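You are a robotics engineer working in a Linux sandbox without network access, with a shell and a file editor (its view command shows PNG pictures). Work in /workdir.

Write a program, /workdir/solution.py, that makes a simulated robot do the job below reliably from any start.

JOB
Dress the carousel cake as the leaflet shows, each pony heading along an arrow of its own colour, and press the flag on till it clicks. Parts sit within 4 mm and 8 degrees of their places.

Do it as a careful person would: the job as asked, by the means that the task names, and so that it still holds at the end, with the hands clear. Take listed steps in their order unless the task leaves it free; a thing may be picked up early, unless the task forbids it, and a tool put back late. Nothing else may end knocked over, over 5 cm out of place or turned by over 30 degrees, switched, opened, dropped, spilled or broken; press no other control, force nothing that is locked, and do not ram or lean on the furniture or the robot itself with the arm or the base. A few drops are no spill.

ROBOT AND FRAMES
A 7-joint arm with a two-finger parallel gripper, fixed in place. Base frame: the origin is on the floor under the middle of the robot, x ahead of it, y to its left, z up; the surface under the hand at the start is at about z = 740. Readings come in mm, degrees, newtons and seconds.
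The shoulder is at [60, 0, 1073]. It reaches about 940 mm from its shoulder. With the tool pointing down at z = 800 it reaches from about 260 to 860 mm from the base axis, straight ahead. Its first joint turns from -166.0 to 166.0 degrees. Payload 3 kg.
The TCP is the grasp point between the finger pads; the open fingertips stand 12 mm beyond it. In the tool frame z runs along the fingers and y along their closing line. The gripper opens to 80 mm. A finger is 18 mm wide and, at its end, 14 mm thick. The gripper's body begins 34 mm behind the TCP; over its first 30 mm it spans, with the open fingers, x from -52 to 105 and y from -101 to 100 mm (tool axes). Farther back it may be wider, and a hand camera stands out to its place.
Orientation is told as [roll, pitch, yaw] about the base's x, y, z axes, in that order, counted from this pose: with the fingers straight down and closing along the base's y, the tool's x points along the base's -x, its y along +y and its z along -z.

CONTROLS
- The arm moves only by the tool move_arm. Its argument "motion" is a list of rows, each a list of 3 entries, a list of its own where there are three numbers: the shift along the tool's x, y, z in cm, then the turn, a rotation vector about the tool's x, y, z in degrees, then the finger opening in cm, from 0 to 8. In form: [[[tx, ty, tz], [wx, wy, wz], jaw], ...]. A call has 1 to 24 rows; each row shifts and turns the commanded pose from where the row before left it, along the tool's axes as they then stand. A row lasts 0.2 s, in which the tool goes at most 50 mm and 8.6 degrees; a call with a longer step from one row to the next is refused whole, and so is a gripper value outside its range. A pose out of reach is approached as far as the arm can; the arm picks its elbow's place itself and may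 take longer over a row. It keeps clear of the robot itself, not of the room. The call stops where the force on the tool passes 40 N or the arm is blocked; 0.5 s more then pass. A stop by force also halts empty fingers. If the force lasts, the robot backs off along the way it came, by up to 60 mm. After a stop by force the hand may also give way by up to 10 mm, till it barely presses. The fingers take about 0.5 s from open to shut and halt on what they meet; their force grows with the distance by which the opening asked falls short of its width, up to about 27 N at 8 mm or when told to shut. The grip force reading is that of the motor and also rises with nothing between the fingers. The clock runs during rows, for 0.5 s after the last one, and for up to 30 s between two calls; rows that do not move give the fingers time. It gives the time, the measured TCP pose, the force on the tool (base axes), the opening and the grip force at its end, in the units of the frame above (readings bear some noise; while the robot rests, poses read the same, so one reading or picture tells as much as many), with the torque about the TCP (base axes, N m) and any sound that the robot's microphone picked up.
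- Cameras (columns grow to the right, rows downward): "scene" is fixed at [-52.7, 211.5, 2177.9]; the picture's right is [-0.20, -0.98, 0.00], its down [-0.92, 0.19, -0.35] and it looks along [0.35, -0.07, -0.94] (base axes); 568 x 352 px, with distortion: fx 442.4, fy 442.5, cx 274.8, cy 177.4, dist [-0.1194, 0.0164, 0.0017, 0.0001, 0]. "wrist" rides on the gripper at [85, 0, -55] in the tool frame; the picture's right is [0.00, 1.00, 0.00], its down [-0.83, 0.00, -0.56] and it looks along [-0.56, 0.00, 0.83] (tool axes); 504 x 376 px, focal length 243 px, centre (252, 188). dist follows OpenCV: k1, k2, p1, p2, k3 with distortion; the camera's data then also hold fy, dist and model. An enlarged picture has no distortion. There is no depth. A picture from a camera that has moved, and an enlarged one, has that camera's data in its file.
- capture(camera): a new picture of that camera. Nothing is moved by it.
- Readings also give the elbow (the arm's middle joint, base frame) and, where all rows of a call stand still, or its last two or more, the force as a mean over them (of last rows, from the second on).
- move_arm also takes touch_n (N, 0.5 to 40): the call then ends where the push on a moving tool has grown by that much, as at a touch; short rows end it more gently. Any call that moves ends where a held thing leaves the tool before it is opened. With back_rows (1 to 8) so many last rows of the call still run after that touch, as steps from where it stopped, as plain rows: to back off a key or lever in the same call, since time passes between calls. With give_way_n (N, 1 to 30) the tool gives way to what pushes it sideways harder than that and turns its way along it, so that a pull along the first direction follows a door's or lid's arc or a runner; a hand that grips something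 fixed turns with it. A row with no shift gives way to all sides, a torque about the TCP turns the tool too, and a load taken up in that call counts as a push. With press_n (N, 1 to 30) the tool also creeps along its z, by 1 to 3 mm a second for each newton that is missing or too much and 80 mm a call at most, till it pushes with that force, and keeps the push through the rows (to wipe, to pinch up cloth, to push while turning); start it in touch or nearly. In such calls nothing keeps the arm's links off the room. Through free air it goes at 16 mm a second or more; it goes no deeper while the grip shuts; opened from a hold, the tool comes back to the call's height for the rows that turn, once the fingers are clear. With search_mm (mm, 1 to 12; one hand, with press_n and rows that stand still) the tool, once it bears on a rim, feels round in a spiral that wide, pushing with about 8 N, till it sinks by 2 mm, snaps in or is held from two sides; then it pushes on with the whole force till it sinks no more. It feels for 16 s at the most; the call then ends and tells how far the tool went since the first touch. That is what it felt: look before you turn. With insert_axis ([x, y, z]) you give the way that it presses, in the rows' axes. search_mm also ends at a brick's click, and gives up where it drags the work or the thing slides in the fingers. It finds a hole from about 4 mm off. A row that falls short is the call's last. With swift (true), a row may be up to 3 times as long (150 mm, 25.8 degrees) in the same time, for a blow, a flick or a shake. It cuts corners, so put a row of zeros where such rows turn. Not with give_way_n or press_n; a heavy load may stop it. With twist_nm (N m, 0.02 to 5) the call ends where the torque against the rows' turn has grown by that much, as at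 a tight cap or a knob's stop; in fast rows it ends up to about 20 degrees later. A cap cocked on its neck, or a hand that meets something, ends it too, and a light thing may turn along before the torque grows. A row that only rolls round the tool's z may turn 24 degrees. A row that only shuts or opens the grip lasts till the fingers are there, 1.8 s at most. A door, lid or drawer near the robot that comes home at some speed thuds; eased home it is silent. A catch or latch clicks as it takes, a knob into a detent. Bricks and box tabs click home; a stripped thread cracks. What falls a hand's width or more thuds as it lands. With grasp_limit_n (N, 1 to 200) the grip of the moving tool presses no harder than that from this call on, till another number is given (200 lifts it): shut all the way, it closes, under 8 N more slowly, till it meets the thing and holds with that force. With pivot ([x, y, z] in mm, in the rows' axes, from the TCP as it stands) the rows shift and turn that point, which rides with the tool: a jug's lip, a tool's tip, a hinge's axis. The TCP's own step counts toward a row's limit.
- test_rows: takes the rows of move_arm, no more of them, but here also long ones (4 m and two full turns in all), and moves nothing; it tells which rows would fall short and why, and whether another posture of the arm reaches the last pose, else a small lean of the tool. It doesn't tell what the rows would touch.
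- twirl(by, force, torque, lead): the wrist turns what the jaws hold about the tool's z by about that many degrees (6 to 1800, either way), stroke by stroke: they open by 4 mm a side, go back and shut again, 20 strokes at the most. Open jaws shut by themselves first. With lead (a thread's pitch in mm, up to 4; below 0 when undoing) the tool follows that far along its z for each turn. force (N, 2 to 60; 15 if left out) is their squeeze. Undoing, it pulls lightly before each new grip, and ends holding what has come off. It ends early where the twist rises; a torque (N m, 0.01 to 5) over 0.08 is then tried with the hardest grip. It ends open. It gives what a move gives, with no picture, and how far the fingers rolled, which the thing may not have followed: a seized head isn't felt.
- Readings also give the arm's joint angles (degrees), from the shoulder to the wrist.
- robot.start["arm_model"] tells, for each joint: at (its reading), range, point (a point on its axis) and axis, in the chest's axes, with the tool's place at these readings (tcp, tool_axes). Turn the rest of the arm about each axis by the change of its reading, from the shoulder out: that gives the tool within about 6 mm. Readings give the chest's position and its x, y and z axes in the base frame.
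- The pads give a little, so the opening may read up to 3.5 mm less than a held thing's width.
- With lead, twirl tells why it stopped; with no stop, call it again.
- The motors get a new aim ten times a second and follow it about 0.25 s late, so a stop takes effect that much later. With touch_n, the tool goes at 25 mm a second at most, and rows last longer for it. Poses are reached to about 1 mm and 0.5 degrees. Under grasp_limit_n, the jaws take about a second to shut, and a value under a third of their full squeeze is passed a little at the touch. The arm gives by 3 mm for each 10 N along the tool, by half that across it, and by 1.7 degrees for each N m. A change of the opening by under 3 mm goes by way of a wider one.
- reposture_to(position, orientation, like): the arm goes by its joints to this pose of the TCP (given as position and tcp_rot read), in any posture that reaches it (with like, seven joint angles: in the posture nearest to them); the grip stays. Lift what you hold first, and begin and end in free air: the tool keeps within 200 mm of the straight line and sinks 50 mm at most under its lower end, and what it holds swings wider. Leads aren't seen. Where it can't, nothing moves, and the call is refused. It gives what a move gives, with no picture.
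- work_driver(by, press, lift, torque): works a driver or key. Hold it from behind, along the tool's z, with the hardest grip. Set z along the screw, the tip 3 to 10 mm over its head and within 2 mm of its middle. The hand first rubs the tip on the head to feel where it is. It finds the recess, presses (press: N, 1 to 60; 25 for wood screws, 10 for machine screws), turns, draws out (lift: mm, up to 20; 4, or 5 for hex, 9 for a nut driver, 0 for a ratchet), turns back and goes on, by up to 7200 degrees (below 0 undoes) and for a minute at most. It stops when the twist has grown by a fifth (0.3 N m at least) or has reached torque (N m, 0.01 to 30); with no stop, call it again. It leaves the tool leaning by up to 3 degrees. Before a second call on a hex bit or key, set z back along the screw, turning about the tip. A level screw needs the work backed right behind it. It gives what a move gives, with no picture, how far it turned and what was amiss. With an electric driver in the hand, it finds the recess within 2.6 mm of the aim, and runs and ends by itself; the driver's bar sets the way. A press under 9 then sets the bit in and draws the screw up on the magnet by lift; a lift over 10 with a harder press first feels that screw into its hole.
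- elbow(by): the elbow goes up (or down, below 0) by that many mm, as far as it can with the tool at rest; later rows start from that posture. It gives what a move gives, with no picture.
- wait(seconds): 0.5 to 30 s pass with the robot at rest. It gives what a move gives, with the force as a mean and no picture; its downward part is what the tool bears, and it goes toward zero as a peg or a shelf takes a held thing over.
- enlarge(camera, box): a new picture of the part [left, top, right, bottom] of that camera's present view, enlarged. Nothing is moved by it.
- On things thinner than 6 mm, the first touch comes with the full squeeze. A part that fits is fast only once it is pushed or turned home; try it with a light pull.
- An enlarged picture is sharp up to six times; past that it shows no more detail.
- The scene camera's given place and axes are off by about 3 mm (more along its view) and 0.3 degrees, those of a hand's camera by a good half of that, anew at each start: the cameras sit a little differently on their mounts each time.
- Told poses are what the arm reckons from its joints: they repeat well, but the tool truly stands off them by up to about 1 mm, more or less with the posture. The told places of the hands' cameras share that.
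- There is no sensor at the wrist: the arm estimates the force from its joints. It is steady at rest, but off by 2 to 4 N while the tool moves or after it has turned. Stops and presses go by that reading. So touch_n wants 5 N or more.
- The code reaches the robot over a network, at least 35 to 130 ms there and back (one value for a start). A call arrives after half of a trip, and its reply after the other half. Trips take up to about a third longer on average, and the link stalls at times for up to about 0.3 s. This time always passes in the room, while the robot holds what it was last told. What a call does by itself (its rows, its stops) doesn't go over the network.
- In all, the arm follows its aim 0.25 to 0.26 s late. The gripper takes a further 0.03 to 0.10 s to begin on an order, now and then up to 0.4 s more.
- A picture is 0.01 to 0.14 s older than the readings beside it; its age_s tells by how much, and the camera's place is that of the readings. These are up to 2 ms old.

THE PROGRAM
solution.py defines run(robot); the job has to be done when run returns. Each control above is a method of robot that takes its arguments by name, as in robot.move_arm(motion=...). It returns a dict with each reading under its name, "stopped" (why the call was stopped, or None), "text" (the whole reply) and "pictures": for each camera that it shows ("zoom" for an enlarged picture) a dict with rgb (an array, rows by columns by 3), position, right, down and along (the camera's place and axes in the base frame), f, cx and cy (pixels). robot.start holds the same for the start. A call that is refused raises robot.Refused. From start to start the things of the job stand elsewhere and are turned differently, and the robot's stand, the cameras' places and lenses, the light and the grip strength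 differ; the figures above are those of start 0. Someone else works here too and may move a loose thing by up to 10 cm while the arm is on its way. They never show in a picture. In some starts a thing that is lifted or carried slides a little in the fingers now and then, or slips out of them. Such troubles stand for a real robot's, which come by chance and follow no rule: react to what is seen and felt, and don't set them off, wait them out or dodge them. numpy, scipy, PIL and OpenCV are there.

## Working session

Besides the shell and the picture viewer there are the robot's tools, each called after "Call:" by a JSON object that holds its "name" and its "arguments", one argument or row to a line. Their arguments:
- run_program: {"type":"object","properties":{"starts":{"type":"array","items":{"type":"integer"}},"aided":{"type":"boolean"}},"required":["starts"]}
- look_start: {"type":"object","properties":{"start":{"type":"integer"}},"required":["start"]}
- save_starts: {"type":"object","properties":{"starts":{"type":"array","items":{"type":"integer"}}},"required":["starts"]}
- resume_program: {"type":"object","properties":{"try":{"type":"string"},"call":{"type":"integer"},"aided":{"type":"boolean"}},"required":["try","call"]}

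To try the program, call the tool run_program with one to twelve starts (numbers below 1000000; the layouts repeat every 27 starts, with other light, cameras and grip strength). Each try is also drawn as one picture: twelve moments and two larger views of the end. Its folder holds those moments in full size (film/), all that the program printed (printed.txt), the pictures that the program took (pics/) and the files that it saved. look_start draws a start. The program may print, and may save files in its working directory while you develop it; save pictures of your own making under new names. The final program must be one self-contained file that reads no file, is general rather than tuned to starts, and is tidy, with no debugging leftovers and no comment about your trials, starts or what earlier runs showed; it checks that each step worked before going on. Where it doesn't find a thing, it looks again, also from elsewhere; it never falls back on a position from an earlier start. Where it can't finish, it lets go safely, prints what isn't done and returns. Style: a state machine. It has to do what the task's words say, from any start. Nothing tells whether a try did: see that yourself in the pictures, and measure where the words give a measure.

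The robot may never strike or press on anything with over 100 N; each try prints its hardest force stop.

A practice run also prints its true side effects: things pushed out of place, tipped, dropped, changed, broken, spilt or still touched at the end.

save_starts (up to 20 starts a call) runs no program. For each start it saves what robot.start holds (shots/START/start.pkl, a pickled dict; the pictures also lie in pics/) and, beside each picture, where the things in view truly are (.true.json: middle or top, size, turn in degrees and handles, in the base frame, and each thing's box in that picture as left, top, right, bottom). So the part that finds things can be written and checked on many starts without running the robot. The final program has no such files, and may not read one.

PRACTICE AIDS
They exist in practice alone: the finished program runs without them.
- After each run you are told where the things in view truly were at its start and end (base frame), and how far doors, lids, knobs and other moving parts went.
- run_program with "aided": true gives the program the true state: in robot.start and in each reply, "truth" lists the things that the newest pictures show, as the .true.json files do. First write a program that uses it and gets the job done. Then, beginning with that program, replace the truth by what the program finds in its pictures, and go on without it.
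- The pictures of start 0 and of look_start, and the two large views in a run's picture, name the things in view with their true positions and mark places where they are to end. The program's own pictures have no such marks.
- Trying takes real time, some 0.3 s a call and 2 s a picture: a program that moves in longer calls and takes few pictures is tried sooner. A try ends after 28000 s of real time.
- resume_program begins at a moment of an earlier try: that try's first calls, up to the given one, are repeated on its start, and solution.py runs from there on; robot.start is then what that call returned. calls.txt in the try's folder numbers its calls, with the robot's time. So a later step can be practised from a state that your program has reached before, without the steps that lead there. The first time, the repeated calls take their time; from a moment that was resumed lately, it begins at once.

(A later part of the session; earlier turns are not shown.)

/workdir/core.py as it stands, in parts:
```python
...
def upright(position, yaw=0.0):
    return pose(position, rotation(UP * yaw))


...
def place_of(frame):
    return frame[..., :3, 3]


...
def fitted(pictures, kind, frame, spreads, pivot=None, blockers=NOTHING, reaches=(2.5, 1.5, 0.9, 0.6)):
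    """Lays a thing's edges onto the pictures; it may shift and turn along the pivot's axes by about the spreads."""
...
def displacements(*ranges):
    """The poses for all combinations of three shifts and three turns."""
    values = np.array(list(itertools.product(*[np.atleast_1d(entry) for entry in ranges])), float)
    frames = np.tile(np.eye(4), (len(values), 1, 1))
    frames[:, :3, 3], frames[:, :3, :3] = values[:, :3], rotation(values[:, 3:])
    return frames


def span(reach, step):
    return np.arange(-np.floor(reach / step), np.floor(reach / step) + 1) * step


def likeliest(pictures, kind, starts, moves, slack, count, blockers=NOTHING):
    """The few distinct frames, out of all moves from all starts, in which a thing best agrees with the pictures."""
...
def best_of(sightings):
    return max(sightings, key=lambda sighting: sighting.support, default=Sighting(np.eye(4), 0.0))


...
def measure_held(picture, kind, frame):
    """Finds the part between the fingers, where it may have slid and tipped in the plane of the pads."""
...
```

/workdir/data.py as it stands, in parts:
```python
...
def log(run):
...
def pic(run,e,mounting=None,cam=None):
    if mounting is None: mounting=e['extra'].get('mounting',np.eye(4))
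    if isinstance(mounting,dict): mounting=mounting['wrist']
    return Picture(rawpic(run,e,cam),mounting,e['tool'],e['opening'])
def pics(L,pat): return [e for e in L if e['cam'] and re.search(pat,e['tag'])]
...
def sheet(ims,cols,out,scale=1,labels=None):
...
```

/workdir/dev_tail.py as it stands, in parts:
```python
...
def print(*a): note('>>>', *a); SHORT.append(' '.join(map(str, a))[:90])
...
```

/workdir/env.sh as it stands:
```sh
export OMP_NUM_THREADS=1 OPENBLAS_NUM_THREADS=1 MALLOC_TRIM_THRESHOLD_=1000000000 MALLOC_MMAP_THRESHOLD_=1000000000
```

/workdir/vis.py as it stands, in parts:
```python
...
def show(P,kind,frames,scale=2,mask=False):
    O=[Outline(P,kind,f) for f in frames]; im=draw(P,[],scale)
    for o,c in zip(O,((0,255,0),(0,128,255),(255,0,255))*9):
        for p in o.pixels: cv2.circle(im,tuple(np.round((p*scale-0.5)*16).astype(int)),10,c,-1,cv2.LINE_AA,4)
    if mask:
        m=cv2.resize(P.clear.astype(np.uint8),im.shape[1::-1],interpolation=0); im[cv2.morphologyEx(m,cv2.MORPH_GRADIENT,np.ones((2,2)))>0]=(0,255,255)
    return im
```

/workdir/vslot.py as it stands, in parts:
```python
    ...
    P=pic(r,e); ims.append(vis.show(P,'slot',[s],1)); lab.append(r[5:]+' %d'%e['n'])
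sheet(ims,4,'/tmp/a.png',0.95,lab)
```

Call:
{"name": "run_program", "arguments": {
  "starts": [36,164,167,181,72,73,39,116,157,141,154,58]
}}

```text
start 36: the program ran to its end; ended at 1029 s after 617 calls; force stops 0; side effects: none; picture: runs/036_start36/film.png
truly, at the start (base frame, mm): iced cake middle [311.0, 417.0, 791.0], turned -45.0 degrees; pink pony biscuit middle [-21.0, 629.0, 782.0], turned -45.0 degrees; blue pony biscuit middle [97.0, 624.0, 782.0], turned -45.0 degrees; yellow pony biscuit middle [92.0, 742.0, 782.0], turned 135.0 degrees; pink pony biscuit middle [154.0, 681.0, 782.0], turned 135.0 degrees; blue pony biscuit middle [36.0, 686.0, 782.0], turned -45.0 degrees; yellow pony biscuit middle [40.0, 568.0, 782.0], turned -45.0 degrees; candy stick middle [92.0, 516.0, 819.0], turned -45.0 degrees; candy stick middle [149.0, 573.0, 819.0], turned -45.0 degrees; candy stick middle [205.0, 629.0, 819.0], turned -45.0 degrees; candy stick middle [131.0, 477.0, 819.0], turned -45.0 degrees; candy stick middle [188.0, 534.0, 819.0], turned -45.0 degrees; candy stick middle [244.0, 590.0, 819.0], turned -45.0 degrees; centre pole middle [501.0, 350.0, 863.0], turned -45.0 degrees; striped canopy middle [562.0, 228.0, 788.0], turned -134.0 degrees; wooden bead middle [442.0, 175.0, 762.0], turned -122.0 degrees
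truly, at the end (base frame, mm): iced cake middle [311.0, 417.0, 791.0], turned -45.0 degrees; pink pony biscuit middle [244.0, 436.0, 846.0], turned -105.0 degrees; pink pony biscuit middle [379.0, 400.0, 846.0], turned 75.0 degrees; blue pony biscuit middle [262.0, 368.0, 846.0], turned -45.0 degrees; yellow pony biscuit middle [330.0, 349.0, 846.0], turned 15.0 degrees; candy stick middle [361.0, 368.0, 871.0], turned -78.0 degrees; candy stick middle [243.0, 399.0, 871.0], turned -19.0 degrees; candy stick middle [293.0, 350.0, 871.0], turned -78.0 degrees; centre pole middle [312.0, 417.0, 915.0], turned -31.0 degrees; striped canopy middle [312.0, 417.0, 958.0], turned -105.0 degrees; wooden bead middle [312.0, 417.0, 1004.0], turned -83.0 degrees; pennant flag middle [322.0, 406.0, 1049.0], turned -45.0 degrees
20 | LIFT, stick: the part has slid too far to be carried | INJ lean | LIFT, stick: the part has slid too far to be carried | INJ lean | INJ stick 16 | LIFT, stick: the part has slid too far to be carried | INJ lean | INJ stick 19 | LIFT, stick: the part has slid too far to be carried | INJ lean | INJ canopy 7 | LIFT, canopy: the part has slid too far to be carried | INJ bead 4 | INJ flag 10 | LIFT, flag: the part has slid too far to be carried | The carousel is dressed and the flag has clicked. [2755s 234MB]

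start 164: the program ran to its end; ended at 1206 s after 714 calls; force stops 0; side effects: none; picture: runs/036_start164/film.png
truly, at the start (base frame, mm): iced cake middle [415.0, 325.0, 791.0], turned -90.0 degrees; pink pony biscuit middle [330.0, 710.0, 782.0], turned -90.0 degrees; blue pony biscuit middle [410.0, 623.0, 782.0], turned -90.0 degrees; yellow pony biscuit middle [490.0, 710.0, 782.0], turned 90.0 degrees; pink pony biscuit middle [490.0, 623.0, 782.0], turned 90.0 degrees; blue pony biscuit middle [410.0, 710.0, 782.0], turned -90.0 degrees; yellow pony biscuit middle [330.0, 623.0, 782.0], turned -90.0 degrees; candy stick middle [330.0, 550.0, 819.0], turned -90.0 degrees; candy stick middle [410.0, 550.0, 819.0], turned -90.0 degrees; candy stick middle [490.0, 550.0, 819.0], turned -90.0 degrees; candy stick middle [330.0, 495.0, 819.0], turned -90.0 degrees; candy stick middle [410.0, 495.0, 819.0], turned -90.0 degrees; candy stick middle [490.0, 495.0, 819.0], turned -90.0 degrees; centre pole middle [502.0, 143.0, 863.0], turned -90.0 degrees; striped canopy middle [432.0, -56.0, 788.0], turned 65.0 degrees; wooden bead middle [384.0, 112.0, 762.0], turned -108.0 degrees
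truly, at the end (base frame, mm): iced cake middle [415.0, 325.0, 791.0], turned -90.0 degrees; pink pony biscuit middle [380.0, 386.0, 846.0], turned -150.0 degrees; blue pony biscuit middle [345.0, 326.0, 846.0], turned -90.0 degrees; yellow pony biscuit middle [379.0, 264.0, 846.0], turned -30.0 degrees; candy stick middle [354.0, 360.0, 871.0], turned -127.0 degrees; candy stick middle [354.0, 291.0, 871.0], turned -125.0 degrees; striped canopy middle [415.0, 326.0, 958.0], turned 90.0 degrees; wooden bead middle [415.0, 325.0, 1004.0], turned -113.0 degrees; pennant flag middle [415.0, 310.0, 1049.0], turned -90.0 degrees
ark pink pony 11 | INJ stick 16 | LIFT, stick: the part has slid too far to be carried | INJ lean | LIFT, stick: the part has slid too far to be carried | INJ lean | INJ stick 15 | LIFT, stick: the part has slid too far to be carried | INJ lean | INJ stick 21 | LIFT, stick: the part has slid too far to be carried | INJ lean | INJ canopy 5 | GRASP, bead: the fingers did not close on the part | APPROACH, bead: the part has been moved | INJ bead 5 | The carousel is dressed and the flag has clicked. [3045s 297MB]

start 167: the program ran to its end; ended at 1119 s after 644 calls; force stops 0; side effects: none; picture: runs/036_start167/film.png
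truly, at the start (base frame, mm): iced cake middle [515.0, 225.0, 791.0], turned -90.0 degrees; pink pony biscuit middle [430.0, 610.0, 782.0], turned -90.0 degrees; blue pony biscuit middle [510.0, 523.0, 782.0], turned -90.0 degrees; yellow pony biscuit middle [590.0, 610.0, 782.0], turned 90.0 degrees; pink pony biscuit middle [590.0, 523.0, 782.0], turned 90.0 degrees; blue pony biscuit middle [510.0, 610.0, 782.0], turned -90.0 degrees; yellow pony biscuit middle [430.0, 523.0, 782.0], turned -90.0 degrees; candy stick middle [430.0, 450.0, 819.0], turned -90.0 degrees; candy stick middle [510.0, 450.0, 819.0], turned -90.0 degrees; candy stick middle [590.0, 450.0, 819.0], turned -90.0 degrees; candy stick middle [430.0, 395.0, 819.0], turned -90.0 degrees; candy stick middle [510.0, 395.0, 819.0], turned -90.0 degrees; candy stick middle [590.0, 395.0, 819.0], turned -90.0 degrees; centre pole middle [602.0, 43.0, 863.0], turned -90.0 degrees; striped canopy middle [488.0, -165.0, 788.0], turned 170.0 degrees; wooden bead middle [383.0, 12.0, 762.0], turned 152.0 degrees
truly, at the end (base frame, mm): iced cake middle [515.0, 225.0, 791.0], turned -90.0 degrees; pink pony biscuit middle [479.0, 286.0, 846.0], turned -150.0 degrees; blue pony biscuit middle [445.0, 225.0, 846.0], turned -90.0 degrees; yellow pony biscuit middle [480.0, 164.0, 846.0], turned -30.0 degrees; candy stick middle [454.0, 190.0, 871.0], turned -123.0 degrees; candy stick middle [454.0, 260.0, 871.0], turned -97.0 degrees; striped canopy middle [515.0, 226.0, 958.0], turned -150.0 degrees; wooden bead middle [515.0, 225.0, 1004.0], turned 128.0 degrees; pennant flag middle [515.0, 210.0, 1049.0], turned -91.0 degrees
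rt has slid too far to be carried | park pink pony 11 | INJ stick 18 | LIFT, stick: the part has slid too far to be carried | INJ lean | INJ stick 23 | LIFT, stick: the part has slid too far to be carried | INJ lean | INJ stick 21 | LIFT, stick: the part has slid too far to be carried | INJ lean | INJ canopy 5 | LIFT, canopy: the part has slid too far to be carried | INJ bead 4 | INJ flag 13 | LIFT, flag: the part has slid too far to be carried | The carousel is dressed and the flag has clicked. [2936s 321MB]

start 181: the program ran to its end; ended at 1224 s after 712 calls; force stops 0; side effects: none; picture: runs/036_start181/film.png
truly, at the start (base frame, mm): iced cake middle [347.0, 523.0, 791.0], turned -45.0 degrees; pink pony biscuit middle [14.0, 735.0, 782.0], turned -45.0 degrees; blue pony biscuit middle [132.0, 730.0, 782.0], turned -45.0 degrees; yellow pony biscuit middle [127.0, 849.0, 782.0], turned 135.0 degrees; pink pony biscuit middle [189.0, 787.0, 782.0], turned 135.0 degrees; blue pony biscuit middle [71.0, 792.0, 782.0], turned -45.0 degrees; yellow pony biscuit middle [76.0, 674.0, 782.0], turned -45.0 degrees; candy stick middle [127.0, 622.0, 819.0], turned -45.0 degrees; candy stick middle [184.0, 679.0, 819.0], turned -45.0 degrees; candy stick middle [241.0, 735.0, 819.0], turned -45.0 degrees; candy stick middle [166.0, 583.0, 819.0], turned -45.0 degrees; candy stick middle [223.0, 640.0, 819.0], turned -45.0 degrees; candy stick middle [279.0, 696.0, 819.0], turned -45.0 degrees; centre pole middle [537.0, 456.0, 863.0], turned -45.0 degrees; striped canopy middle [586.0, 258.0, 788.0], turned 157.0 degrees; wooden bead middle [547.0, 498.0, 762.0], turned 115.0 degrees
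truly, at the end (base frame, mm): iced cake middle [347.0, 523.0, 791.0], turned -45.0 degrees; pink pony biscuit middle [415.0, 505.0, 846.0], turned 75.0 degrees; blue pony biscuit middle [396.0, 573.0, 846.0], turned 135.0 degrees; yellow pony biscuit middle [329.0, 590.0, 846.0], turned -165.0 degrees; pink pony biscuit middle [280.0, 541.0, 846.0], turned -105.0 degrees; blue pony biscuit middle [297.0, 474.0, 846.0], turned -45.0 degrees; yellow pony biscuit middle [365.0, 456.0, 846.0], turned 15.0 degrees; candy stick middle [396.0, 474.0, 871.0], turned -49.0 degrees; candy stick middle [279.0, 505.0, 871.0], turned -51.0 degrees; candy stick middle [328.0, 456.0, 871.0], turned -105.0 degrees; candy stick middle [296.0, 573.0, 871.0], turned -46.0 degrees; candy stick middle [365.0, 591.0, 871.0], turned -49.0 degrees; candy stick middle [414.0, 541.0, 871.0], turned -46.0 degrees; centre pole middle [347.0, 523.0, 915.0], turned -31.0 degrees; striped canopy middle [348.0, 522.0, 958.0], turned -164.0 degrees; wooden bead middle [347.0, 523.0, 1004.0], turned 130.0 degrees
he part has slid too far to be carried | INJ lean | INJ stick 24 | LIFT, stick: the part has slid too far to be carried | INJ lean | The stick stopped 18 mm short of its seat. | The stick stopped 18 mm short of its seat. | INSERT, stick: the part does not go into its seat | INJ lean | INJ stick 23 | LIFT, stick: the part has slid too far to be carried | INJ lean | INJ canopy 6 | LIFT, canopy: the part has slid too far to be carried | INJ flag 7 | The carousel is dressed and the flag has clicked. [3176s 245MB]

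start 72: the program ran to its end; ended at 1180 s after 698 calls; force stops 0; side effects: none; picture: runs/036_start72/film.png
truly, at the start (base frame, mm): iced cake middle [276.0, 523.0, 791.0], turned -45.0 degrees; pink pony biscuit middle [-56.0, 735.0, 782.0], turned -45.0 degrees; blue pony biscuit middle [62.0, 730.0, 782.0], turned -45.0 degrees; yellow pony biscuit middle [57.0, 849.0, 782.0], turned 135.0 degrees; pink pony biscuit middle [118.0, 787.0, 782.0], turned 135.0 degrees; blue pony biscuit middle [0.0, 792.0, 782.0], turned -45.0 degrees; yellow pony biscuit middle [5.0, 674.0, 782.0], turned -45.0 degrees; candy stick middle [57.0, 622.0, 819.0], turned -45.0 degrees; candy stick middle [113.0, 679.0, 819.0], turned -45.0 degrees; candy stick middle [170.0, 735.0, 819.0], turned -45.0 degrees; candy stick middle [96.0, 583.0, 819.0], turned -45.0 degrees; candy stick middle [152.0, 640.0, 819.0], turned -45.0 degrees; candy stick middle [209.0, 696.0, 819.0], turned -45.0 degrees; centre pole middle [466.0, 456.0, 863.0], turned -45.0 degrees; striped canopy middle [530.0, 311.0, 788.0], turned -45.0 degrees; wooden bead middle [347.0, 298.0, 762.0], turned 33.0 degrees
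truly, at the end (base frame, mm): iced cake middle [276.0, 523.0, 791.0], turned -45.0 degrees; pink pony biscuit middle [208.0, 542.0, 846.0], turned -105.0 degrees; blue pony biscuit middle [226.0, 474.0, 846.0], turned -45.0 degrees; yellow pony biscuit middle [294.0, 455.0, 846.0], turned 15.0 degrees; candy stick middle [208.0, 505.0, 871.0], turned -78.0 degrees; candy stick middle [258.0, 456.0, 871.0], turned -48.0 degrees; striped canopy middle [276.0, 524.0, 958.0], turned -45.0 degrees; wooden bead middle [275.0, 524.0, 1004.0], turned 79.0 degrees; pennant flag middle [286.0, 513.0, 1049.0], turned -45.0 degrees
| INJ stick 20 | LIFT, stick: the part has slid too far to be carried | INJ lean | INJ stick 18 | LIFT, stick: the part has slid too far to be carried | INJ lean | INJ stick 23 | LIFT, stick: the part has slid too far to be carried | INJ lean | INJ canopy 6 | LIFT, canopy: the part has slid too far to be carried | APPROACH, canopy: the part is not where it was seen | INJ bead 5 | INJ flag 14 | LIFT, flag: the part has slid too far to be carried | The carousel is dressed and the flag has clicked. [3103s 526MB]

start 73: the program ran to its end; ended at 1122 s after 668 calls; force stops 0; side effects: none; picture: runs/036_start73/film.png
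truly, at the start (base frame, mm): iced cake middle [346.0, 523.0, 791.0], turned -45.0 degrees; pink pony biscuit middle [14.0, 735.0, 782.0], turned -45.0 degrees; blue pony biscuit middle [132.0, 730.0, 782.0], turned -45.0 degrees; yellow pony biscuit middle [127.0, 849.0, 782.0], turned 135.0 degrees; pink pony biscuit middle [189.0, 787.0, 782.0], turned 135.0 degrees; blue pony biscuit middle [71.0, 792.0, 782.0], turned -45.0 degrees; yellow pony biscuit middle [76.0, 674.0, 782.0], turned -45.0 degrees; candy stick middle [127.0, 622.0, 819.0], turned -45.0 degrees; candy stick middle [184.0, 679.0, 819.0], turned -45.0 degrees; candy stick middle [240.0, 735.0, 819.0], turned -45.0 degrees; candy stick middle [166.0, 583.0, 819.0], turned -45.0 degrees; candy stick middle [223.0, 640.0, 819.0], turned -45.0 degrees; candy stick middle [279.0, 696.0, 819.0], turned -45.0 degrees; centre pole middle [537.0, 456.0, 863.0], turned -45.0 degrees; striped canopy middle [586.0, 258.0, 788.0], turned 157.0 degrees; wooden bead middle [547.0, 499.0, 762.0], turned 115.0 degrees
truly, at the end (base frame, mm): iced cake middle [347.0, 523.0, 791.0], turned -45.0 degrees; pink pony biscuit middle [279.0, 542.0, 846.0], turned -105.0 degrees; blue pony biscuit middle [298.0, 474.0, 846.0], turned -45.0 degrees; yellow pony biscuit middle [365.0, 455.0, 846.0], turned 15.0 degrees; candy stick middle [329.0, 456.0, 871.0], turned -47.0 degrees; candy stick middle [279.0, 505.0, 871.0], turned -80.0 degrees; striped canopy middle [347.0, 522.0, 958.0], turned -165.0 degrees; wooden bead middle [347.0, 522.0, 1004.0], turned 68.0 degrees; pennant flag middle [358.0, 512.0, 1049.0], turned -45.0 degrees
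ar to be carried | park blue pony 8 | park pink pony 11 | INJ stick 22 | LIFT, stick: the part has slid too far to be carried | INJ lean | LIFT, stick: the part has slid too far to be carried | INJ lean | INJ stick 19 | LIFT, stick: the part has slid too far to be carried | INJ lean | INJ stick 16 | LIFT, stick: the part has slid too far to be carried | INJ lean | INJ canopy 6 | LIFT, canopy: the part has slid too far to be carried | INJ flag 4 | The carousel is dressed and the flag has clicked. [2911s 315MB]

start 39: the program ran to its end; ended at 1059 s after 588 calls; force stops 0; side effects: none; picture: runs/036_start39/film.png
truly, at the start (base frame, mm): iced cake middle [311.0, 488.0, 791.0], turned -45.0 degrees; pink pony biscuit middle [-21.0, 700.0, 782.0], turned -45.0 degrees; blue pony biscuit middle [97.0, 695.0, 782.0], turned -45.0 degrees; yellow pony biscuit middle [92.0, 813.0, 782.0], turned 135.0 degrees; pink pony biscuit middle [154.0, 752.0, 782.0], turned 135.0 degrees; blue pony biscuit middle [36.0, 757.0, 782.0], turned -45.0 degrees; yellow pony biscuit middle [40.0, 639.0, 782.0], turned -45.0 degrees; candy stick middle [92.0, 587.0, 819.0], turned -45.0 degrees; candy stick middle [149.0, 643.0, 819.0], turned -45.0 degrees; candy stick middle [205.0, 700.0, 819.0], turned -45.0 degrees; candy stick middle [131.0, 548.0, 819.0], turned -45.0 degrees; candy stick middle [188.0, 605.0, 819.0], turned -45.0 degrees; candy stick middle [244.0, 661.0, 819.0], turned -45.0 degrees; centre pole middle [501.0, 421.0, 863.0], turned -45.0 degrees; striped canopy middle [566.0, 276.0, 788.0], turned -45.0 degrees; wooden bead middle [428.0, 216.0, 762.0], turned 52.0 degrees
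truly, at the end (base frame, mm): iced cake middle [311.0, 488.0, 791.0], turned -45.0 degrees; pink pony biscuit middle [243.0, 506.0, 846.0], turned -105.0 degrees; blue pony biscuit middle [261.0, 438.0, 846.0], turned -45.0 degrees; yellow pony biscuit middle [330.0, 420.0, 846.0], turned 15.0 degrees; candy stick middle [244.0, 470.0, 871.0], turned -81.0 degrees; candy stick middle [293.0, 421.0, 871.0], turned -17.0 degrees; striped canopy middle [312.0, 488.0, 958.0], turned -45.0 degrees; wooden bead middle [312.0, 488.0, 1004.0], turned 98.0 degrees; pennant flag middle [322.0, 478.0, 1049.0], turned -45.0 degrees
 pole 20 | LIFT, pole: the part has slid too far to be carried | INJ lean | INJ pony 3 -8 | park pink pony 11 | INJ stick 16 | LIFT, stick: the part has slid too far to be carried | INJ lean | INJ stick 23 | LIFT, stick: the part has slid too far to be carried | INJ lean | INJ stick 22 | LIFT, stick: the part has slid too far to be carried | INJ lean | INJ canopy 4 | INJ bead 4 | INJ flag 13 | LIFT, flag: the part has slid too far to be carried | The carousel is dressed and the flag has clicked. [2746s 345MB]

start 116: the program ran to its end; ended at 1143 s after 648 calls; force stops 0; side effects: none; picture: runs/036_start116/film.png
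truly, at the start (base frame, mm): iced cake middle [505.0, 217.0, 791.0], turned -90.0 degrees; pink pony biscuit middle [419.0, 602.0, 782.0], turned -90.0 degrees; blue pony biscuit middle [499.0, 515.0, 782.0], turned -90.0 degrees; yellow pony biscuit middle [579.0, 602.0, 782.0], turned 90.0 degrees; pink pony biscuit middle [579.0, 515.0, 782.0], turned 90.0 degrees; blue pony biscuit middle [499.0, 602.0, 782.0], turned -90.0 degrees; yellow pony biscuit middle [419.0, 515.0, 782.0], turned -90.0 degrees; candy stick middle [419.0, 442.0, 819.0], turned -90.0 degrees; candy stick middle [499.0, 442.0, 819.0], turned -90.0 degrees; candy stick middle [579.0, 442.0, 819.0], turned -90.0 degrees; candy stick middle [419.0, 387.0, 819.0], turned -90.0 degrees; candy stick middle [499.0, 387.0, 819.0], turned -90.0 degrees; candy stick middle [579.0, 387.0, 819.0], turned -90.0 degrees; centre pole middle [592.0, 35.0, 863.0], turned -90.0 degrees; striped canopy middle [453.0, -148.0, 788.0], turned -76.0 degrees; wooden bead middle [362.0, 9.0, 762.0], turned -18.0 degrees
truly, at the end (base frame, mm): iced cake middle [505.0, 217.0, 791.0], turned -90.0 degrees; pink pony biscuit middle [470.0, 278.0, 846.0], turned -150.0 degrees; blue pony biscuit middle [575.0, 218.0, 846.0], turned 90.0 degrees; pink pony biscuit middle [540.0, 156.0, 846.0], turned 30.0 degrees; blue pony biscuit middle [435.0, 216.0, 846.0], turned -90.0 degrees; yellow pony biscuit middle [470.0, 156.0, 846.0], turned -30.0 degrees; candy stick middle [444.0, 252.0, 871.0], turned -95.0 degrees; candy stick middle [445.0, 182.0, 871.0], turned -94.0 degrees; candy stick middle [505.0, 148.0, 871.0], turned -125.0 degrees; centre pole middle [504.0, 217.0, 915.0], turned -60.0 degrees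; striped canopy middle [504.0, 217.0, 958.0], turned -30.0 degrees; wooden bead middle [504.0, 217.0, 1004.0], turned -52.0 degrees; pennant flag middle [505.0, 202.0, 1049.0], turned -89.0 degrees
| INJ stick 18 | LIFT, stick: the part has slid too far to be carried | INJ lean | INJ stick 18 | LIFT, stick: the part has slid too far to be carried | INJ lean | INJ stick 18 | LIFT, stick: the part has slid too far to be carried | INJ lean | INJ canopy 7 | LIFT, canopy: the part has slid too far to be carried | INJ bead 6 | LIFT, bead: the part has slid too far to be carried | INJ flag 12 | LIFT, flag: the part has slid too far to be carried | The carousel is dressed and the flag has clicked. [2964s 375MB]

start 157: the program ran to its end; ended at 919 s after 567 calls; force stops 0; side effects: none; picture: runs/036_start157/film.png
truly, at the start (base frame, mm): iced cake middle [515.0, 175.0, 791.0], turned -90.0 degrees; pink pony biscuit middle [430.0, 560.0, 782.0], turned -90.0 degrees; blue pony biscuit middle [510.0, 473.0, 782.0], turned -90.0 degrees; yellow pony biscuit middle [590.0, 560.0, 782.0], turned 90.0 degrees; pink pony biscuit middle [590.0, 473.0, 782.0], turned 90.0 degrees; blue pony biscuit middle [510.0, 560.0, 782.0], turned -90.0 degrees; yellow pony biscuit middle [430.0, 473.0, 782.0], turned -90.0 degrees; candy stick middle [430.0, 400.0, 819.0], turned -90.0 degrees; candy stick middle [510.0, 400.0, 819.0], turned -90.0 degrees; candy stick middle [590.0, 400.0, 819.0], turned -90.0 degrees; candy stick middle [430.0, 345.0, 819.0], turned -90.0 degrees; candy stick middle [510.0, 345.0, 819.0], turned -90.0 degrees; candy stick middle [590.0, 345.0, 819.0], turned -90.0 degrees; centre pole middle [602.0, -7.0, 863.0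], turned -90.0 degrees; striped canopy middle [545.0, -155.0, 788.0], turned -90.0 degrees; wooden bead middle [392.0, -85.0, 762.0], turned 86.0 degrees
truly, at the end (base frame, mm): iced cake middle [515.0, 175.0, 791.0], turned -90.0 degrees; pink pony biscuit middle [480.0, 236.0, 846.0], turned -150.0 degrees; blue pony biscuit middle [585.0, 175.0, 846.0], turned 90.0 degrees; pink pony biscuit middle [550.0, 114.0, 846.0], turned 30.0 degrees; blue pony biscuit middle [446.0, 175.0, 846.0], turned -90.0 degrees; yellow pony biscuit middle [480.0, 114.0, 846.0], turned -30.0 degrees; candy stick middle [455.0, 210.0, 871.0], turned -143.0 degrees; candy stick middle [515.0, 105.0, 871.0], turned -124.0 degrees; candy stick middle [454.0, 141.0, 871.0], turned -94.0 degrees; candy stick middle [576.0, 140.0, 871.0], turned -93.0 degrees; centre pole middle [515.0, 174.0, 915.0], turned -47.0 degrees; striped canopy middle [514.0, 174.0, 958.0], turned -30.0 degrees; wooden bead middle [516.0, 174.0, 1004.0], turned 82.0 degrees; pennant flag middle [515.0, 159.0, 1049.0], turned -90.0 degrees
INJ pole 17 | LIFT, pole: the part has slid too far to be carried | INJ lean | INJ pony 5 -12 | INJ stick 15 | LIFT, stick: the part has slid too far to be carried | INJ lean | INJ stick 23 | LIFT, stick: the part has slid too far to be carried | INJ lean | INJ stick 17 | LIFT, stick: the part has slid too far to be carried | INJ lean | INJ canopy 5 | INJ bead 5 | LIFT, bead: the part has slid too far to be carried | INJ flag 5 | The carousel is dressed and the flag has clicked. [2469s 228MB]

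start 141: the program ran to its end; ended at 1078 s after 613 calls; force stops 0; side effects: none; picture: runs/036_start141/film.png
truly, at the start (base frame, mm): iced cake middle [465.0, 225.0, 791.0], turned -90.0 degrees; pink pony biscuit middle [380.0, 610.0, 782.0], turned -90.0 degrees; blue pony biscuit middle [460.0, 523.0, 782.0], turned -90.0 degrees; yellow pony biscuit middle [540.0, 610.0, 782.0], turned 90.0 degrees; pink pony biscuit middle [540.0, 523.0, 782.0], turned 90.0 degrees; blue pony biscuit middle [460.0, 610.0, 782.0], turned -90.0 degrees; yellow pony biscuit middle [380.0, 523.0, 782.0], turned -90.0 degrees; candy stick middle [380.0, 450.0, 819.0], turned -90.0 degrees; candy stick middle [460.0, 450.0, 819.0], turned -90.0 degrees; candy stick middle [540.0, 450.0, 819.0], turned -90.0 degrees; candy stick middle [380.0, 395.0, 819.0], turned -90.0 degrees; candy stick middle [460.0, 395.0, 819.0], turned -90.0 degrees; candy stick middle [540.0, 395.0, 819.0], turned -90.0 degrees; centre pole middle [552.0, 43.0, 863.0], turned -90.0 degrees; striped canopy middle [475.0, -151.0, 788.0], turned -5.0 degrees; wooden bead middle [367.0, 84.0, 762.0], turned 177.0 degrees
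truly, at the end (base frame, mm): iced cake middle [465.0, 225.0, 791.0], turned -90.0 degrees; pink pony biscuit middle [500.0, 165.0, 846.0], turned 30.0 degrees; blue pony biscuit middle [395.0, 226.0, 846.0], turned -90.0 degrees; pink pony biscuit middle [430.0, 286.0, 846.0], turned -150.0 degrees; yellow pony biscuit middle [430.0, 164.0, 846.0], turned -30.0 degrees; candy stick middle [405.0, 191.0, 871.0], turned -123.0 degrees; candy stick middle [465.0, 154.0, 871.0], turned -130.0 degrees; candy stick middle [404.0, 260.0, 871.0], turned -98.0 degrees; centre pole middle [465.0, 225.0, 915.0], turned -60.0 degrees; striped canopy middle [465.0, 226.0, 958.0], turned 90.0 degrees; wooden bead middle [465.0, 226.0, 1004.0], turned -171.0 degrees; pennant flag middle [465.0, 210.0, 1049.0], turned -90.0 degrees
18 | LIFT, stick: the part has slid too far to be carried | INJ lean | LIFT, stick: the part has slid too far to be carried | INJ lean | INJ stick 22 | LIFT, stick: the part has slid too far to be carried | INJ lean | INJ stick 19 | LIFT, stick: the part has slid too far to be carried | INJ lean | INJ canopy 6 | LIFT, canopy: the part has slid too far to be carried | INJ bead 3 | INJ flag 13 | LIFT, flag: the part has slid too far to be carried | The carousel is dressed and the flag has clicked. [2843s 321MB]

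start 154: the program ran to its end; ended at 1148 s after 675 calls; force stops 0; side effects: none; picture: runs/036_start154/film.png
truly, at the start (base frame, mm): iced cake middle [347.0, 523.0, 791.0], turned -45.0 degrees; pink pony biscuit middle [14.0, 735.0, 782.0], turned -45.0 degrees; blue pony biscuit middle [132.0, 730.0, 782.0], turned -45.0 degrees; yellow pony biscuit middle [127.0, 849.0, 782.0], turned 135.0 degrees; pink pony biscuit middle [189.0, 787.0, 782.0], turned 135.0 degrees; blue pony biscuit middle [71.0, 792.0, 782.0], turned -45.0 degrees; yellow pony biscuit middle [76.0, 674.0, 782.0], turned -45.0 degrees; candy stick middle [127.0, 622.0, 819.0], turned -45.0 degrees; candy stick middle [184.0, 679.0, 819.0], turned -45.0 degrees; candy stick middle [241.0, 735.0, 819.0], turned -45.0 degrees; candy stick middle [223.0, 640.0, 819.0], turned -45.0 degrees; candy stick middle [279.0, 696.0, 819.0], turned -45.0 degrees; centre pole middle [537.0, 456.0, 863.0], turned -45.0 degrees; striped canopy middle [586.0, 258.0, 788.0], turned 157.0 degrees; wooden bead middle [547.0, 498.0, 762.0], turned 115.0 degrees; pennant flag middle [455.0, 396.0, 786.0], turned 9.0 degrees
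truly, at the end (base frame, mm): iced cake middle [347.0, 523.0, 791.0], turned -45.0 degrees; pink pony biscuit middle [280.0, 542.0, 846.0], turned -105.0 degrees; blue pony biscuit middle [297.0, 473.0, 846.0], turned -45.0 degrees; yellow pony biscuit middle [364.0, 456.0, 846.0], turned 15.0 degrees; candy stick middle [279.0, 505.0, 871.0], turned -50.0 degrees; candy stick middle [328.0, 456.0, 871.0], turned -107.0 degrees; striped canopy middle [347.0, 523.0, 958.0], turned -165.0 degrees; wooden bead middle [348.0, 523.0, 1004.0], turned 113.0 degrees; pennant flag middle [358.0, 512.0, 1049.0], turned -44.0 degrees
11 | park blue pony 8 | INJ stick 17 | LIFT, stick: the part has slid too far to be carried | INJ lean | INJ stick 24 | LIFT, stick: the part has slid too far to be carried | INJ lean | INJ stick 19 | LIFT, stick: the part has slid too far to be carried | INJ lean | INJ canopy 6 | LIFT, canopy: the part has slid too far to be carried | GRASP, canopy: the fingers did not close on the part | APPROACH, canopy: the part has been moved | INJ flag 10 | The carousel is dressed and the flag has clicked. [2979s 488MB]

start 58: the program ran to its end; ended at 1019 s after 604 calls; force stops 0; side effects: none; picture: runs/036_start58/film.png
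truly, at the start (base frame, mm): iced cake middle [417.0, -382.0, 791.0], turned -135.0 degrees; pink pony biscuit middle [629.0, -49.0, 782.0], turned -135.0 degrees; blue pony biscuit middle [624.0, -167.0, 782.0], turned -135.0 degrees; yellow pony biscuit middle [743.0, -162.0, 782.0], turned 45.0 degrees; pink pony biscuit middle [681.0, -224.0, 782.0], turned 45.0 degrees; blue pony biscuit middle [686.0, -106.0, 782.0], turned -135.0 degrees; yellow pony biscuit middle [568.0, -111.0, 782.0], turned -135.0 degrees; candy stick middle [516.0, -162.0, 819.0], turned -135.0 degrees; candy stick middle [573.0, -219.0, 819.0], turned -135.0 degrees; candy stick middle [629.0, -276.0, 819.0], turned -135.0 degrees; candy stick middle [477.0, -201.0, 819.0], turned -135.0 degrees; candy stick middle [534.0, -258.0, 819.0], turned -135.0 degrees; candy stick middle [591.0, -314.0, 819.0], turned -135.0 degrees; centre pole middle [350.0, -572.0, 863.0], turned -135.0 degrees; striped canopy middle [123.0, -658.0, 788.0], turned 170.0 degrees; wooden bead middle [581.0, -464.0, 750.0], turned -21.0 degrees
truly, at the end (base frame, mm): iced cake middle [417.0, -382.0, 791.0], turned -135.0 degrees; pink pony biscuit middle [436.0, -314.0, 846.0], turned 165.0 degrees; blue pony biscuit middle [368.0, -332.0, 846.0], turned -135.0 degrees; pink pony biscuit middle [399.0, -449.0, 846.0], turned -15.0 degrees; blue pony biscuit middle [467.0, -430.0, 846.0], turned 45.0 degrees; yellow pony biscuit middle [350.0, -399.0, 846.0], turned -75.0 degrees; candy stick middle [368.0, -431.0, 871.0], turned -169.0 degrees; candy stick middle [399.0, -314.0, 871.0], turned -171.0 degrees; candy stick middle [350.0, -363.0, 871.0], turned -168.0 degrees; centre pole middle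 [418.0, -382.0, 915.0], turned -120.0 degrees; striped canopy middle [418.0, -383.0, 958.0], turned -165.0 degrees; wooden bead middle [418.0, -382.0, 1004.0], turned -58.0 degrees; pennant flag middle [407.0, -393.0, 1049.0], turned -136.0 degrees
NJ pony 4 -12 | INJ stick 18 | LIFT, stick: the part has slid too far to be carried | INJ lean | INJ stick 20 | LIFT, stick: the part has slid too far to be carried | INJ lean | INJ stick 20 | LIFT, stick: the part has slid too far to be carried | INJ lean | INJ canopy 7 | LIFT, canopy: the part has slid too far to be carried | GRASP, bead: the fingers met something | INJ bead 6 | LIFT, bead: the part has slid too far to be carried | INJ flag 9 | The carousel is dressed and the flag has clicked. [2687s 248MB]
```

```bash
cd /workdir; f() { grep -B$3 -A$4 -m1 "$2" runs/036_start$1/out.txt | cut -c1-170 | grep -v "] pic"; }; echo "### 181"; f 181 "stopped 18" 24 3; grep -A22 "does not go into" runs/036_start181/out.txt | cut -c1-150| grep -v "] pic"; echo "### 164"; f 164 "did not close" 12 32; echo "### 58"; f 58 "met something" 14 16; grep -c "short of" runs/036_*/out.txt | tr '\n' ' '
```

```text
### 181
stick 4:RELEASE n420 t735.3
stick 4:VERIFY n422 t738.5
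     measure_standing stick support 0.50 moved [ 0.3 -0.3  0.3] tilt 0.0 yaw 0.6
stick 4:CHOOSE n424 t741.4
== stick 4 cost 1.5 [184. 679. 751.] -> [280. 505. 803.] tilt 0 2s
stick 4:APPROACH n425 t742.8
     measure_standing stick support 0.47 moved [ 0.   0.1 -0.1] tilt 0.0 yaw -0.1
stick 4:GRASP n428 t745.4
stick 4:LIFT n431 t751.1
     measure_held stick support 0.44 moved [ 0.4 -0.4 -0.6] tilt 0.5 yaw 0.3
stick 4:CARRY n434 t754.0
stick 4:AIM n435 t758.0
     measure_held stick support 0.51 moved [ 4.5 -1.2 -6.8] tilt 0.4 yaw 0.7
   seat moved [-0.3  0.2  0. ] goal moved [-5.1  0.5  6.6] 0.5
stick 4:INSERT n438 t759.1
  [439] move t763.0 [274.6, 506.1, 963.6] [0.4, 0.3, -15.0] F[-0.9, -0.4, -0.1] op9.4 
  [440] move t764.0 [275.0, 505.0, 952.9] [0.3, 0.3, -15.0] F[-0.9, 2.0, 0.6] op9.4 
  [441] move t766.0 [275.6, 507.3, 943.7] [0.3, 0.3, -15.0] F[0.2, -2.8, -1.0] op9.4 ['stopped in row 7: the force on the tool changed by as much as was asked; the comman
  [442] move t768.2 [275.1, 506.8, 943.3] [0.7, 0.3, -15.0] F[-1.0, 1.3, 1.9] op9.4 ['stopped in row 8: the force on the tool changed by as much as was asked; the command
>>> The stick stopped 18 mm short of its seat.
  [443] move t769.2 [275.2, 505.6, 984.5] [0.4, 0.0, -14.9] F[-0.7, -0.1, -1.4] op9.4 
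stick 4:AIM n443 t769.2
>>> INSERT, stick: the part does not go into its seat
stick 4:RECOVER n458 t790.6
stick 4:PUT_BACK n459 t792.4
stick 4:CARRY n459 t792.4
stick 4:AIM n462 t796.2
     measure_held stick support 0.51 moved [-4.8  0.4  8.3] tilt 0.3 yaw 0.4
   seat moved [-95.9 174.2 -52.5] goal moved [ 0.1 -0.8 -1.8] 0.7
stick 4:INSERT n464 t797.5
  [465] move t801.7 [183.7, 678.1, 902.6] [0.6, 0.1, -12.1] F[-1.8, 0.3, -1.0] op9.4 
  [466] move t802.7 [184.6, 678.4, 892.5] [0.6, 0.1, -12.1] F[0.8, -2.5, 0.3] op9.4 
  [467] move t805.5 [184.8, 679.6, 864.8] [0.7, 0.1, -12.1] F[0.0, 0.1, 5.9] op9.4 
>>> INJ lean
  [468] move t807.1 [189.0, 676.0, 864.5] [1.1, 0.6, -12.0] F[-3.0, 2.5, 6.1] op9.4 
stick 4:RELEASE n468 t807.1
stick 4:VERIFY n470 t810.2
     measure_standing stick support 0.25 moved [ 1.  -1.6  0.1] tilt 0.0 yaw -49.8
stick 4:CHOOSE n472 t813.4
== stick 4 cost 1.5 [184. 679. 751.] -> [280. 505. 803.] tilt 0 2s
stick 4:APPROACH n473 t814.9
     measure_standing stick support 0.28 moved [-1.3 -1.4 -0.2] tilt 0.0 yaw -80.2
### 164
canopy:CHOOSE n603 t1039.2
== bead cost 5.4 [383. 114. 751.] -> [414. 327. 993.] tilt 0 5s
bead:SIGHT_TIP n604 t1042.4
     measure_standing tip support 0.87 moved [-0.2 -0.3  0.2] tilt 0.0 yaw 0.0
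bead:APPROACH n607 t1046.2
     measure_standing bead support 0.65 moved [ 0.  -0.2 -0.2] tilt 0.0 yaw 0.0
     measure_standing flag support 0.68 moved [0.5 1.  0.1] tilt 0.0 yaw 0.4
     measure_standing bead support 0.88 moved [ 2.3 -0.1 -0.2] tilt 0.0 yaw 0.0
bead:GRASP n613 t1052.8
>>> GRASP, bead: the fingers did not close on the part
bead:RECOVER n617 t1059.0
bead:CHOOSE n618 t1061.3
== bead cost 5.3 [385. 113. 751.] -> [414. 327. 993.] tilt 0 7s
bead:SIGHT_TIP n619 t1064.2
     measure_standing tip support 0.86 moved [-0.2 -0.5  0.2] tilt 0.0 yaw 0.0
bead:APPROACH n623 t1069.3
     measure_standing bead support 0.09 moved [ 2.3 -4.3 -0. ] tilt 0.0 yaw 0.0
     measure_standing bead support 0.03 moved [-0.3 -4.8  0. ] tilt 0.0 yaw 0.0
>>> APPROACH, bead: the part has been moved
bead:RECOVER n629 t1074.8
bead:CHOOSE n629 t1074.8
:SURVEY n629 t1074.8
   lost [] 28s
:CHOOSE n648 t1092.7
== bead cost 4.5 [442. 130. 751.] -> [414. 327. 993.] tilt 0 12s
bead:SIGHT_TIP n649 t1100.2
     measure_standing tip support 0.88 moved [-1.  -0.6 -0.1] tilt 0.0 yaw 0.0
### 58
     measure_standing canopy support 0.79 moved [ 0.1 -0.5  0.5] tilt 0.2 yaw -0.1
canopy:CHOOSE n493 t830.2
== bead cost 8.3 [ 581. -464.  740.] -> [ 417. -381.  994.] tilt 30 3s
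bead:SIGHT_TIP n494 t832.0
     measure_standing tip support 0.86 moved [ 0.1 -0.2  0.2] tilt 0.0 yaw -0.0
bead:APPROACH n497 t834.5
     measure_standing bead support 0.73 moved [-0.2  0.2 -0.1] tilt 0.0 yaw 0.0
     measure_standing flag support 0.60 moved [-0.5 -0.3 -0. ] tilt 0.0 yaw 0.6
     measure_standing bead support 0.95 moved [-0.6  0.   0.2] tilt 0.0 yaw 0.0
bead:GRASP n503 t840.6
  [505] move t844.2 [581.8, -464.8, 762.7] [0.1, 30.1, 14.9] F[0.0, 1.2, 1.3] op42.4 ['stopped in row 3: the force on the tool changed by as much as was asked; the comman
>>> GRASP, bead: the fingers met something
bead:RECOVER n505 t844.2
bead:CHOOSE n506 t845.8
== bead cost 38.0 [ 581. -464.  740.] -> [ 417. -381.  994.] tilt 15 3s
bead:SIGHT_TIP n507 t847.3
     measure_standing tip support 0.85 moved [ 0.5 -1.9  0.5] tilt 0.0 yaw -0.0
bead:APPROACH n512 t854.8
     measure_standing bead support 0.75 moved [-0.1 -0.8 -0. ] tilt 0.0 yaw 0.0
     measure_standing flag support 0.50 moved [-1.3 -0.9 -0. ] tilt 0.0 yaw -0.3
     measure_standing bead support 0.90 moved [ 0.3 -1.1 -0. ] tilt 0.0 yaw 0.0
bead:GRASP n519 t863.3
>>> INJ bead 6
bead:LIFT n525 t871.4
runs/036_start116/out.txt:0 runs/036_start141/out.txt:0 runs/036_start154/out.txt:0 runs/036_start157/out.txt:0 runs/036_start164/out.txt:1 runs/036_start167/out.txt:0 runs/036_start181/out.txt:2 runs/036_start36/out.txt:0 runs/036_start39/out.txt:0 runs/036_start58/out.txt:0 runs/036_start72/out.txt:1 runs/036_start73/out.txt:0 
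```

```bash
cd /workdir; f() { grep -B$3 -A$4 -m1 "$2" runs/036_start$1/out.txt | cut -c1-170 | grep -v "] pic"; }; echo "### 72"; f 72 "not where it was seen" 26 22; echo "### 154"; f 154 "did not close" 24 42
```

```text
### 72
canopy:AIM n539 t895.7
     measure_held canopy support 0.76 moved [-0.4  0.1 -0.6] tilt 0.1 yaw 0.1
   seat moved [ 254.2 -212.7 -169.6] goal moved [0.2 0.1 6.6] 0.1
canopy:INSERT n541 t896.9
  [542] move t902.2 [530.4, 311.5, 903.2] [0.0, 0.0, 164.8] F[3.1, 0.3, 1.8] op23.7 
  [543] move t903.2 [530.2, 310.8, 894.5] [0.0, 0.0, 164.8] F[-4.3, 1.6, 0.8] op23.7 
  [544] move t908.4 [530.4, 311.1, 831.3] [0.0, 0.0, 164.8] F[0.3, -1.9, 4.6] op23.7 
canopy:RELEASE n544 t908.4
canopy:VERIFY n546 t911.9
     measure_standing canopy support 0.80 moved [ 0.5 -0.1  0.2] tilt 0.0 yaw 0.4
canopy:CHOOSE n548 t914.3
== canopy cost 0.6 [530. 311. 752.] -> [276. 523. 921.] tilt 0 2s
canopy:SIGHT_TIP n549 t915.6
     measure_standing tip support 0.87 moved [ 0.1  1.2 -0. ] tilt 0.0 yaw 0.0
canopy:APPROACH n553 t922.1
     measure_standing canopy support 0.78 moved [0.1 1.1 0.1] tilt 0.0 yaw 0.4
     measure_standing flag support 0.60 moved [ 0.4  0.6 -0. ] tilt 0.0 yaw 1.5
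     measure_standing canopy support 0.12 moved [-2.5  4.4 -0.1] tilt 0.0 yaw 6.0
     measure_standing canopy support 0.10 moved [ 1.8 -4.  -0. ] tilt 0.0 yaw 2.4
>>> APPROACH, canopy: the part is not where it was seen
canopy:RECOVER n561 t930.0
canopy:CHOOSE n562 t932.0
:SURVEY n562 t932.0
   lost [] 54s
:CHOOSE n580 t947.8
== canopy cost 0.5 [532. 342. 752.] -> [276. 524. 921.] tilt 0 30s
canopy:SIGHT_TIP n581 t962.0
     measure_standing tip support 0.80 moved [-0.3  0.1  0.3] tilt 0.0 yaw 0.0
canopy:APPROACH n585 t967.0
     measure_standing canopy support 0.79 moved [ 0.3 -0.5  0.4] tilt 0.0 yaw -0.1
### 154
canopy:CARRY n536 t892.1
canopy:AIM n537 t896.6
     measure_held canopy support 0.72 moved [ 0.3 -0.5 -0. ] tilt 0.0 yaw -0.1
   seat moved [ 238.9 -264.6 -169.4] goal moved [-0.5  1.2  6.4] 0.4
canopy:INSERT n539 t897.9
  [540] move t902.7 [586.1, 257.6, 904.0] [-0.1, -0.1, -52.8] F[0.7, -0.4, 0.4] op23.8 
  [541] move t903.7 [586.5, 259.0, 895.8] [-0.1, -0.1, -52.8] F[0.4, -0.3, -0.3] op23.8 
  [542] move t908.9 [586.4, 259.1, 832.0] [0.0, -0.1, -52.8] F[-2.8, -2.1, 6.1] op23.8 
canopy:RELEASE n542 t908.9
canopy:VERIFY n544 t912.3
     measure_standing canopy support 0.81 moved [-0.2  1.   0. ] tilt 0.0 yaw -0.7
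canopy:CHOOSE n546 t914.9
== canopy cost 0.6 [586. 258. 752.] -> [346. 522. 921.] tilt 0 1s
canopy:SIGHT_TIP n547 t916.0
     measure_standing tip support 0.84 moved [0.5 0.4 0.2] tilt 0.0 yaw 0.0
canopy:APPROACH n551 t920.9
     measure_standing canopy support 0.71 moved [-0.1 -0.3  0. ] tilt 0.0 yaw -0.7
     measure_standing canopy support 0.79 moved [-0.6  3.4  0. ] tilt 0.0 yaw -0.7
canopy:GRASP n556 t926.5
>>> GRASP, canopy: the fingers did not close on the part
canopy:RECOVER n560 t933.2
canopy:CHOOSE n561 t935.6
== canopy cost 0.6 [585. 261. 752.] -> [347. 522. 921.] tilt 0 3s
canopy:SIGHT_TIP n562 t937.2
     measure_standing tip support 0.86 moved [-0.4 -0.   0.1] tilt 0.0 yaw 0.0
canopy:APPROACH n565 t939.7
     measure_standing canopy support 0.10 moved [-0.3 -7.2  0.1] tilt 0.0 yaw -6.3
     measure_standing canopy support 0.10 moved [-0.3 -6.8  0. ] tilt 0.0 yaw -6.3
>>> APPROACH, canopy: the part has been moved
canopy:RECOVER n570 t942.8
canopy:CHOOSE n570 t942.8
:SURVEY n570 t942.8
   lost [] 51s
:CHOOSE n589 t961.0
== canopy cost 0.5 [575. 335. 752.] -> [346. 522. 921.] tilt 0 19s
canopy:SIGHT_TIP n590 t974.3
     measure_standing tip support 0.83 moved [0.6 0.5 0.2] tilt 0.0 yaw 0.0
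canopy:APPROACH n593 t978.0
     measure_standing bead support 0.55 moved [0.4 2.1 0. ] tilt 0.0 yaw -0.0
     measure_standing canopy support 0.81 moved [ 0.3  0.2 -0.4] tilt 0.0 yaw -0.0
canopy:GRASP n598 t982.2
canopy:LIFT n601 t987.0
     measure_held canopy support 0.72 moved [-0.1  0.1  0.2] tilt 0.1 yaw 0.0
canopy:CARRY n604 t989.0
```

```bash
cd /workdir; cat > v181.py <<'E'
from data import *
import vis,time,core
r='runs/036_start181'; L=log(r)
es=[e for e in pics(L,'stick 4:(LIFT|AIM)') if 430<e['n']<466]; ims=[]
H=es[0]['extra']['held']
for e in es:
    P=pic(r,e); f=e['tool']@H
    if P.rgb is None or e['n'] in (438,446,456): continue
    row=[]
    for spin in (-45,-30,-15,0,15,30,45):
        g=f@upright((0,0,0),spin); s=best_of(fitted([P],'stick',st,(0.5,1,.4,.5,.3,3),st,reaches=(.9,.6,.4)) for st in likeliest([P],'stick',[g],displacements(span(1.6,.4),span(1.6,.4),0,0,0,0),.3,2)); row.append(round(s.support,2))
    s=measure_held(P,'stick',f); print(e['n'],row,'held',round(s.support,2),place_of(s.frame-f).round(1))
    if len(ims)<2: ims.append(vis.show(P,'stick',[f,s.frame],2))
sheet(ims,2,'/tmp/a.png',0.9)
E
. ./env.sh; python v181.py; grep -A9 "stopped 18" runs/036_start181/out.txt | grep measure
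```

```text
434 [np.float64(0.43), np.float64(0.4), np.float64(0.39), np.float64(0.45), np.float64(0.51), np.float64(0.46), np.float64(0.41)] held 0.44 [ 0.4 -0.4 -0.6]
437 [np.float64(0.48), np.float64(0.44), np.float64(0.43), np.float64(0.52), np.float64(0.56), np.float64(0.47), np.float64(0.4)] held 0.51 [ 4.5 -1.2 -6.8]
445 [np.float64(0.44), np.float64(0.42), np.float64(0.43), np.float64(0.44), np.float64(0.52), np.float64(0.52), np.float64(0.39)] held 0.53 [ 0.5 -1.   0.7]
453 [np.float64(0.48), np.float64(0.46), np.float64(0.44), np.float64(0.51), np.float64(0.54), np.float64(0.51), np.float64(0.47)] held 0.5 [ 0.8 -0.9 -0.6]
454 [np.float64(0.61), np.float64(0.53), np.float64(0.52), np.float64(0.63), np.float64(0.69), np.float64(0.58), np.float64(0.54)] held 0.63 [ 1.1 -0.6 -1.2]
464 [np.float64(0.39), np.float64(0.37), np.float64(0.43), np.float64(0.46), np.float64(0.44), np.float64(0.41), np.float64(0.38)] held 0.46 [ 0.2 -0.4  0.5]
     measure_held stick support 0.51 moved [-0.6 -0.6  0.2] tilt 0.3 yaw 0.1
     measure_held stick support 0.50 moved [-1.  -0.5  0.4] tilt 0.3 yaw 0.1
```

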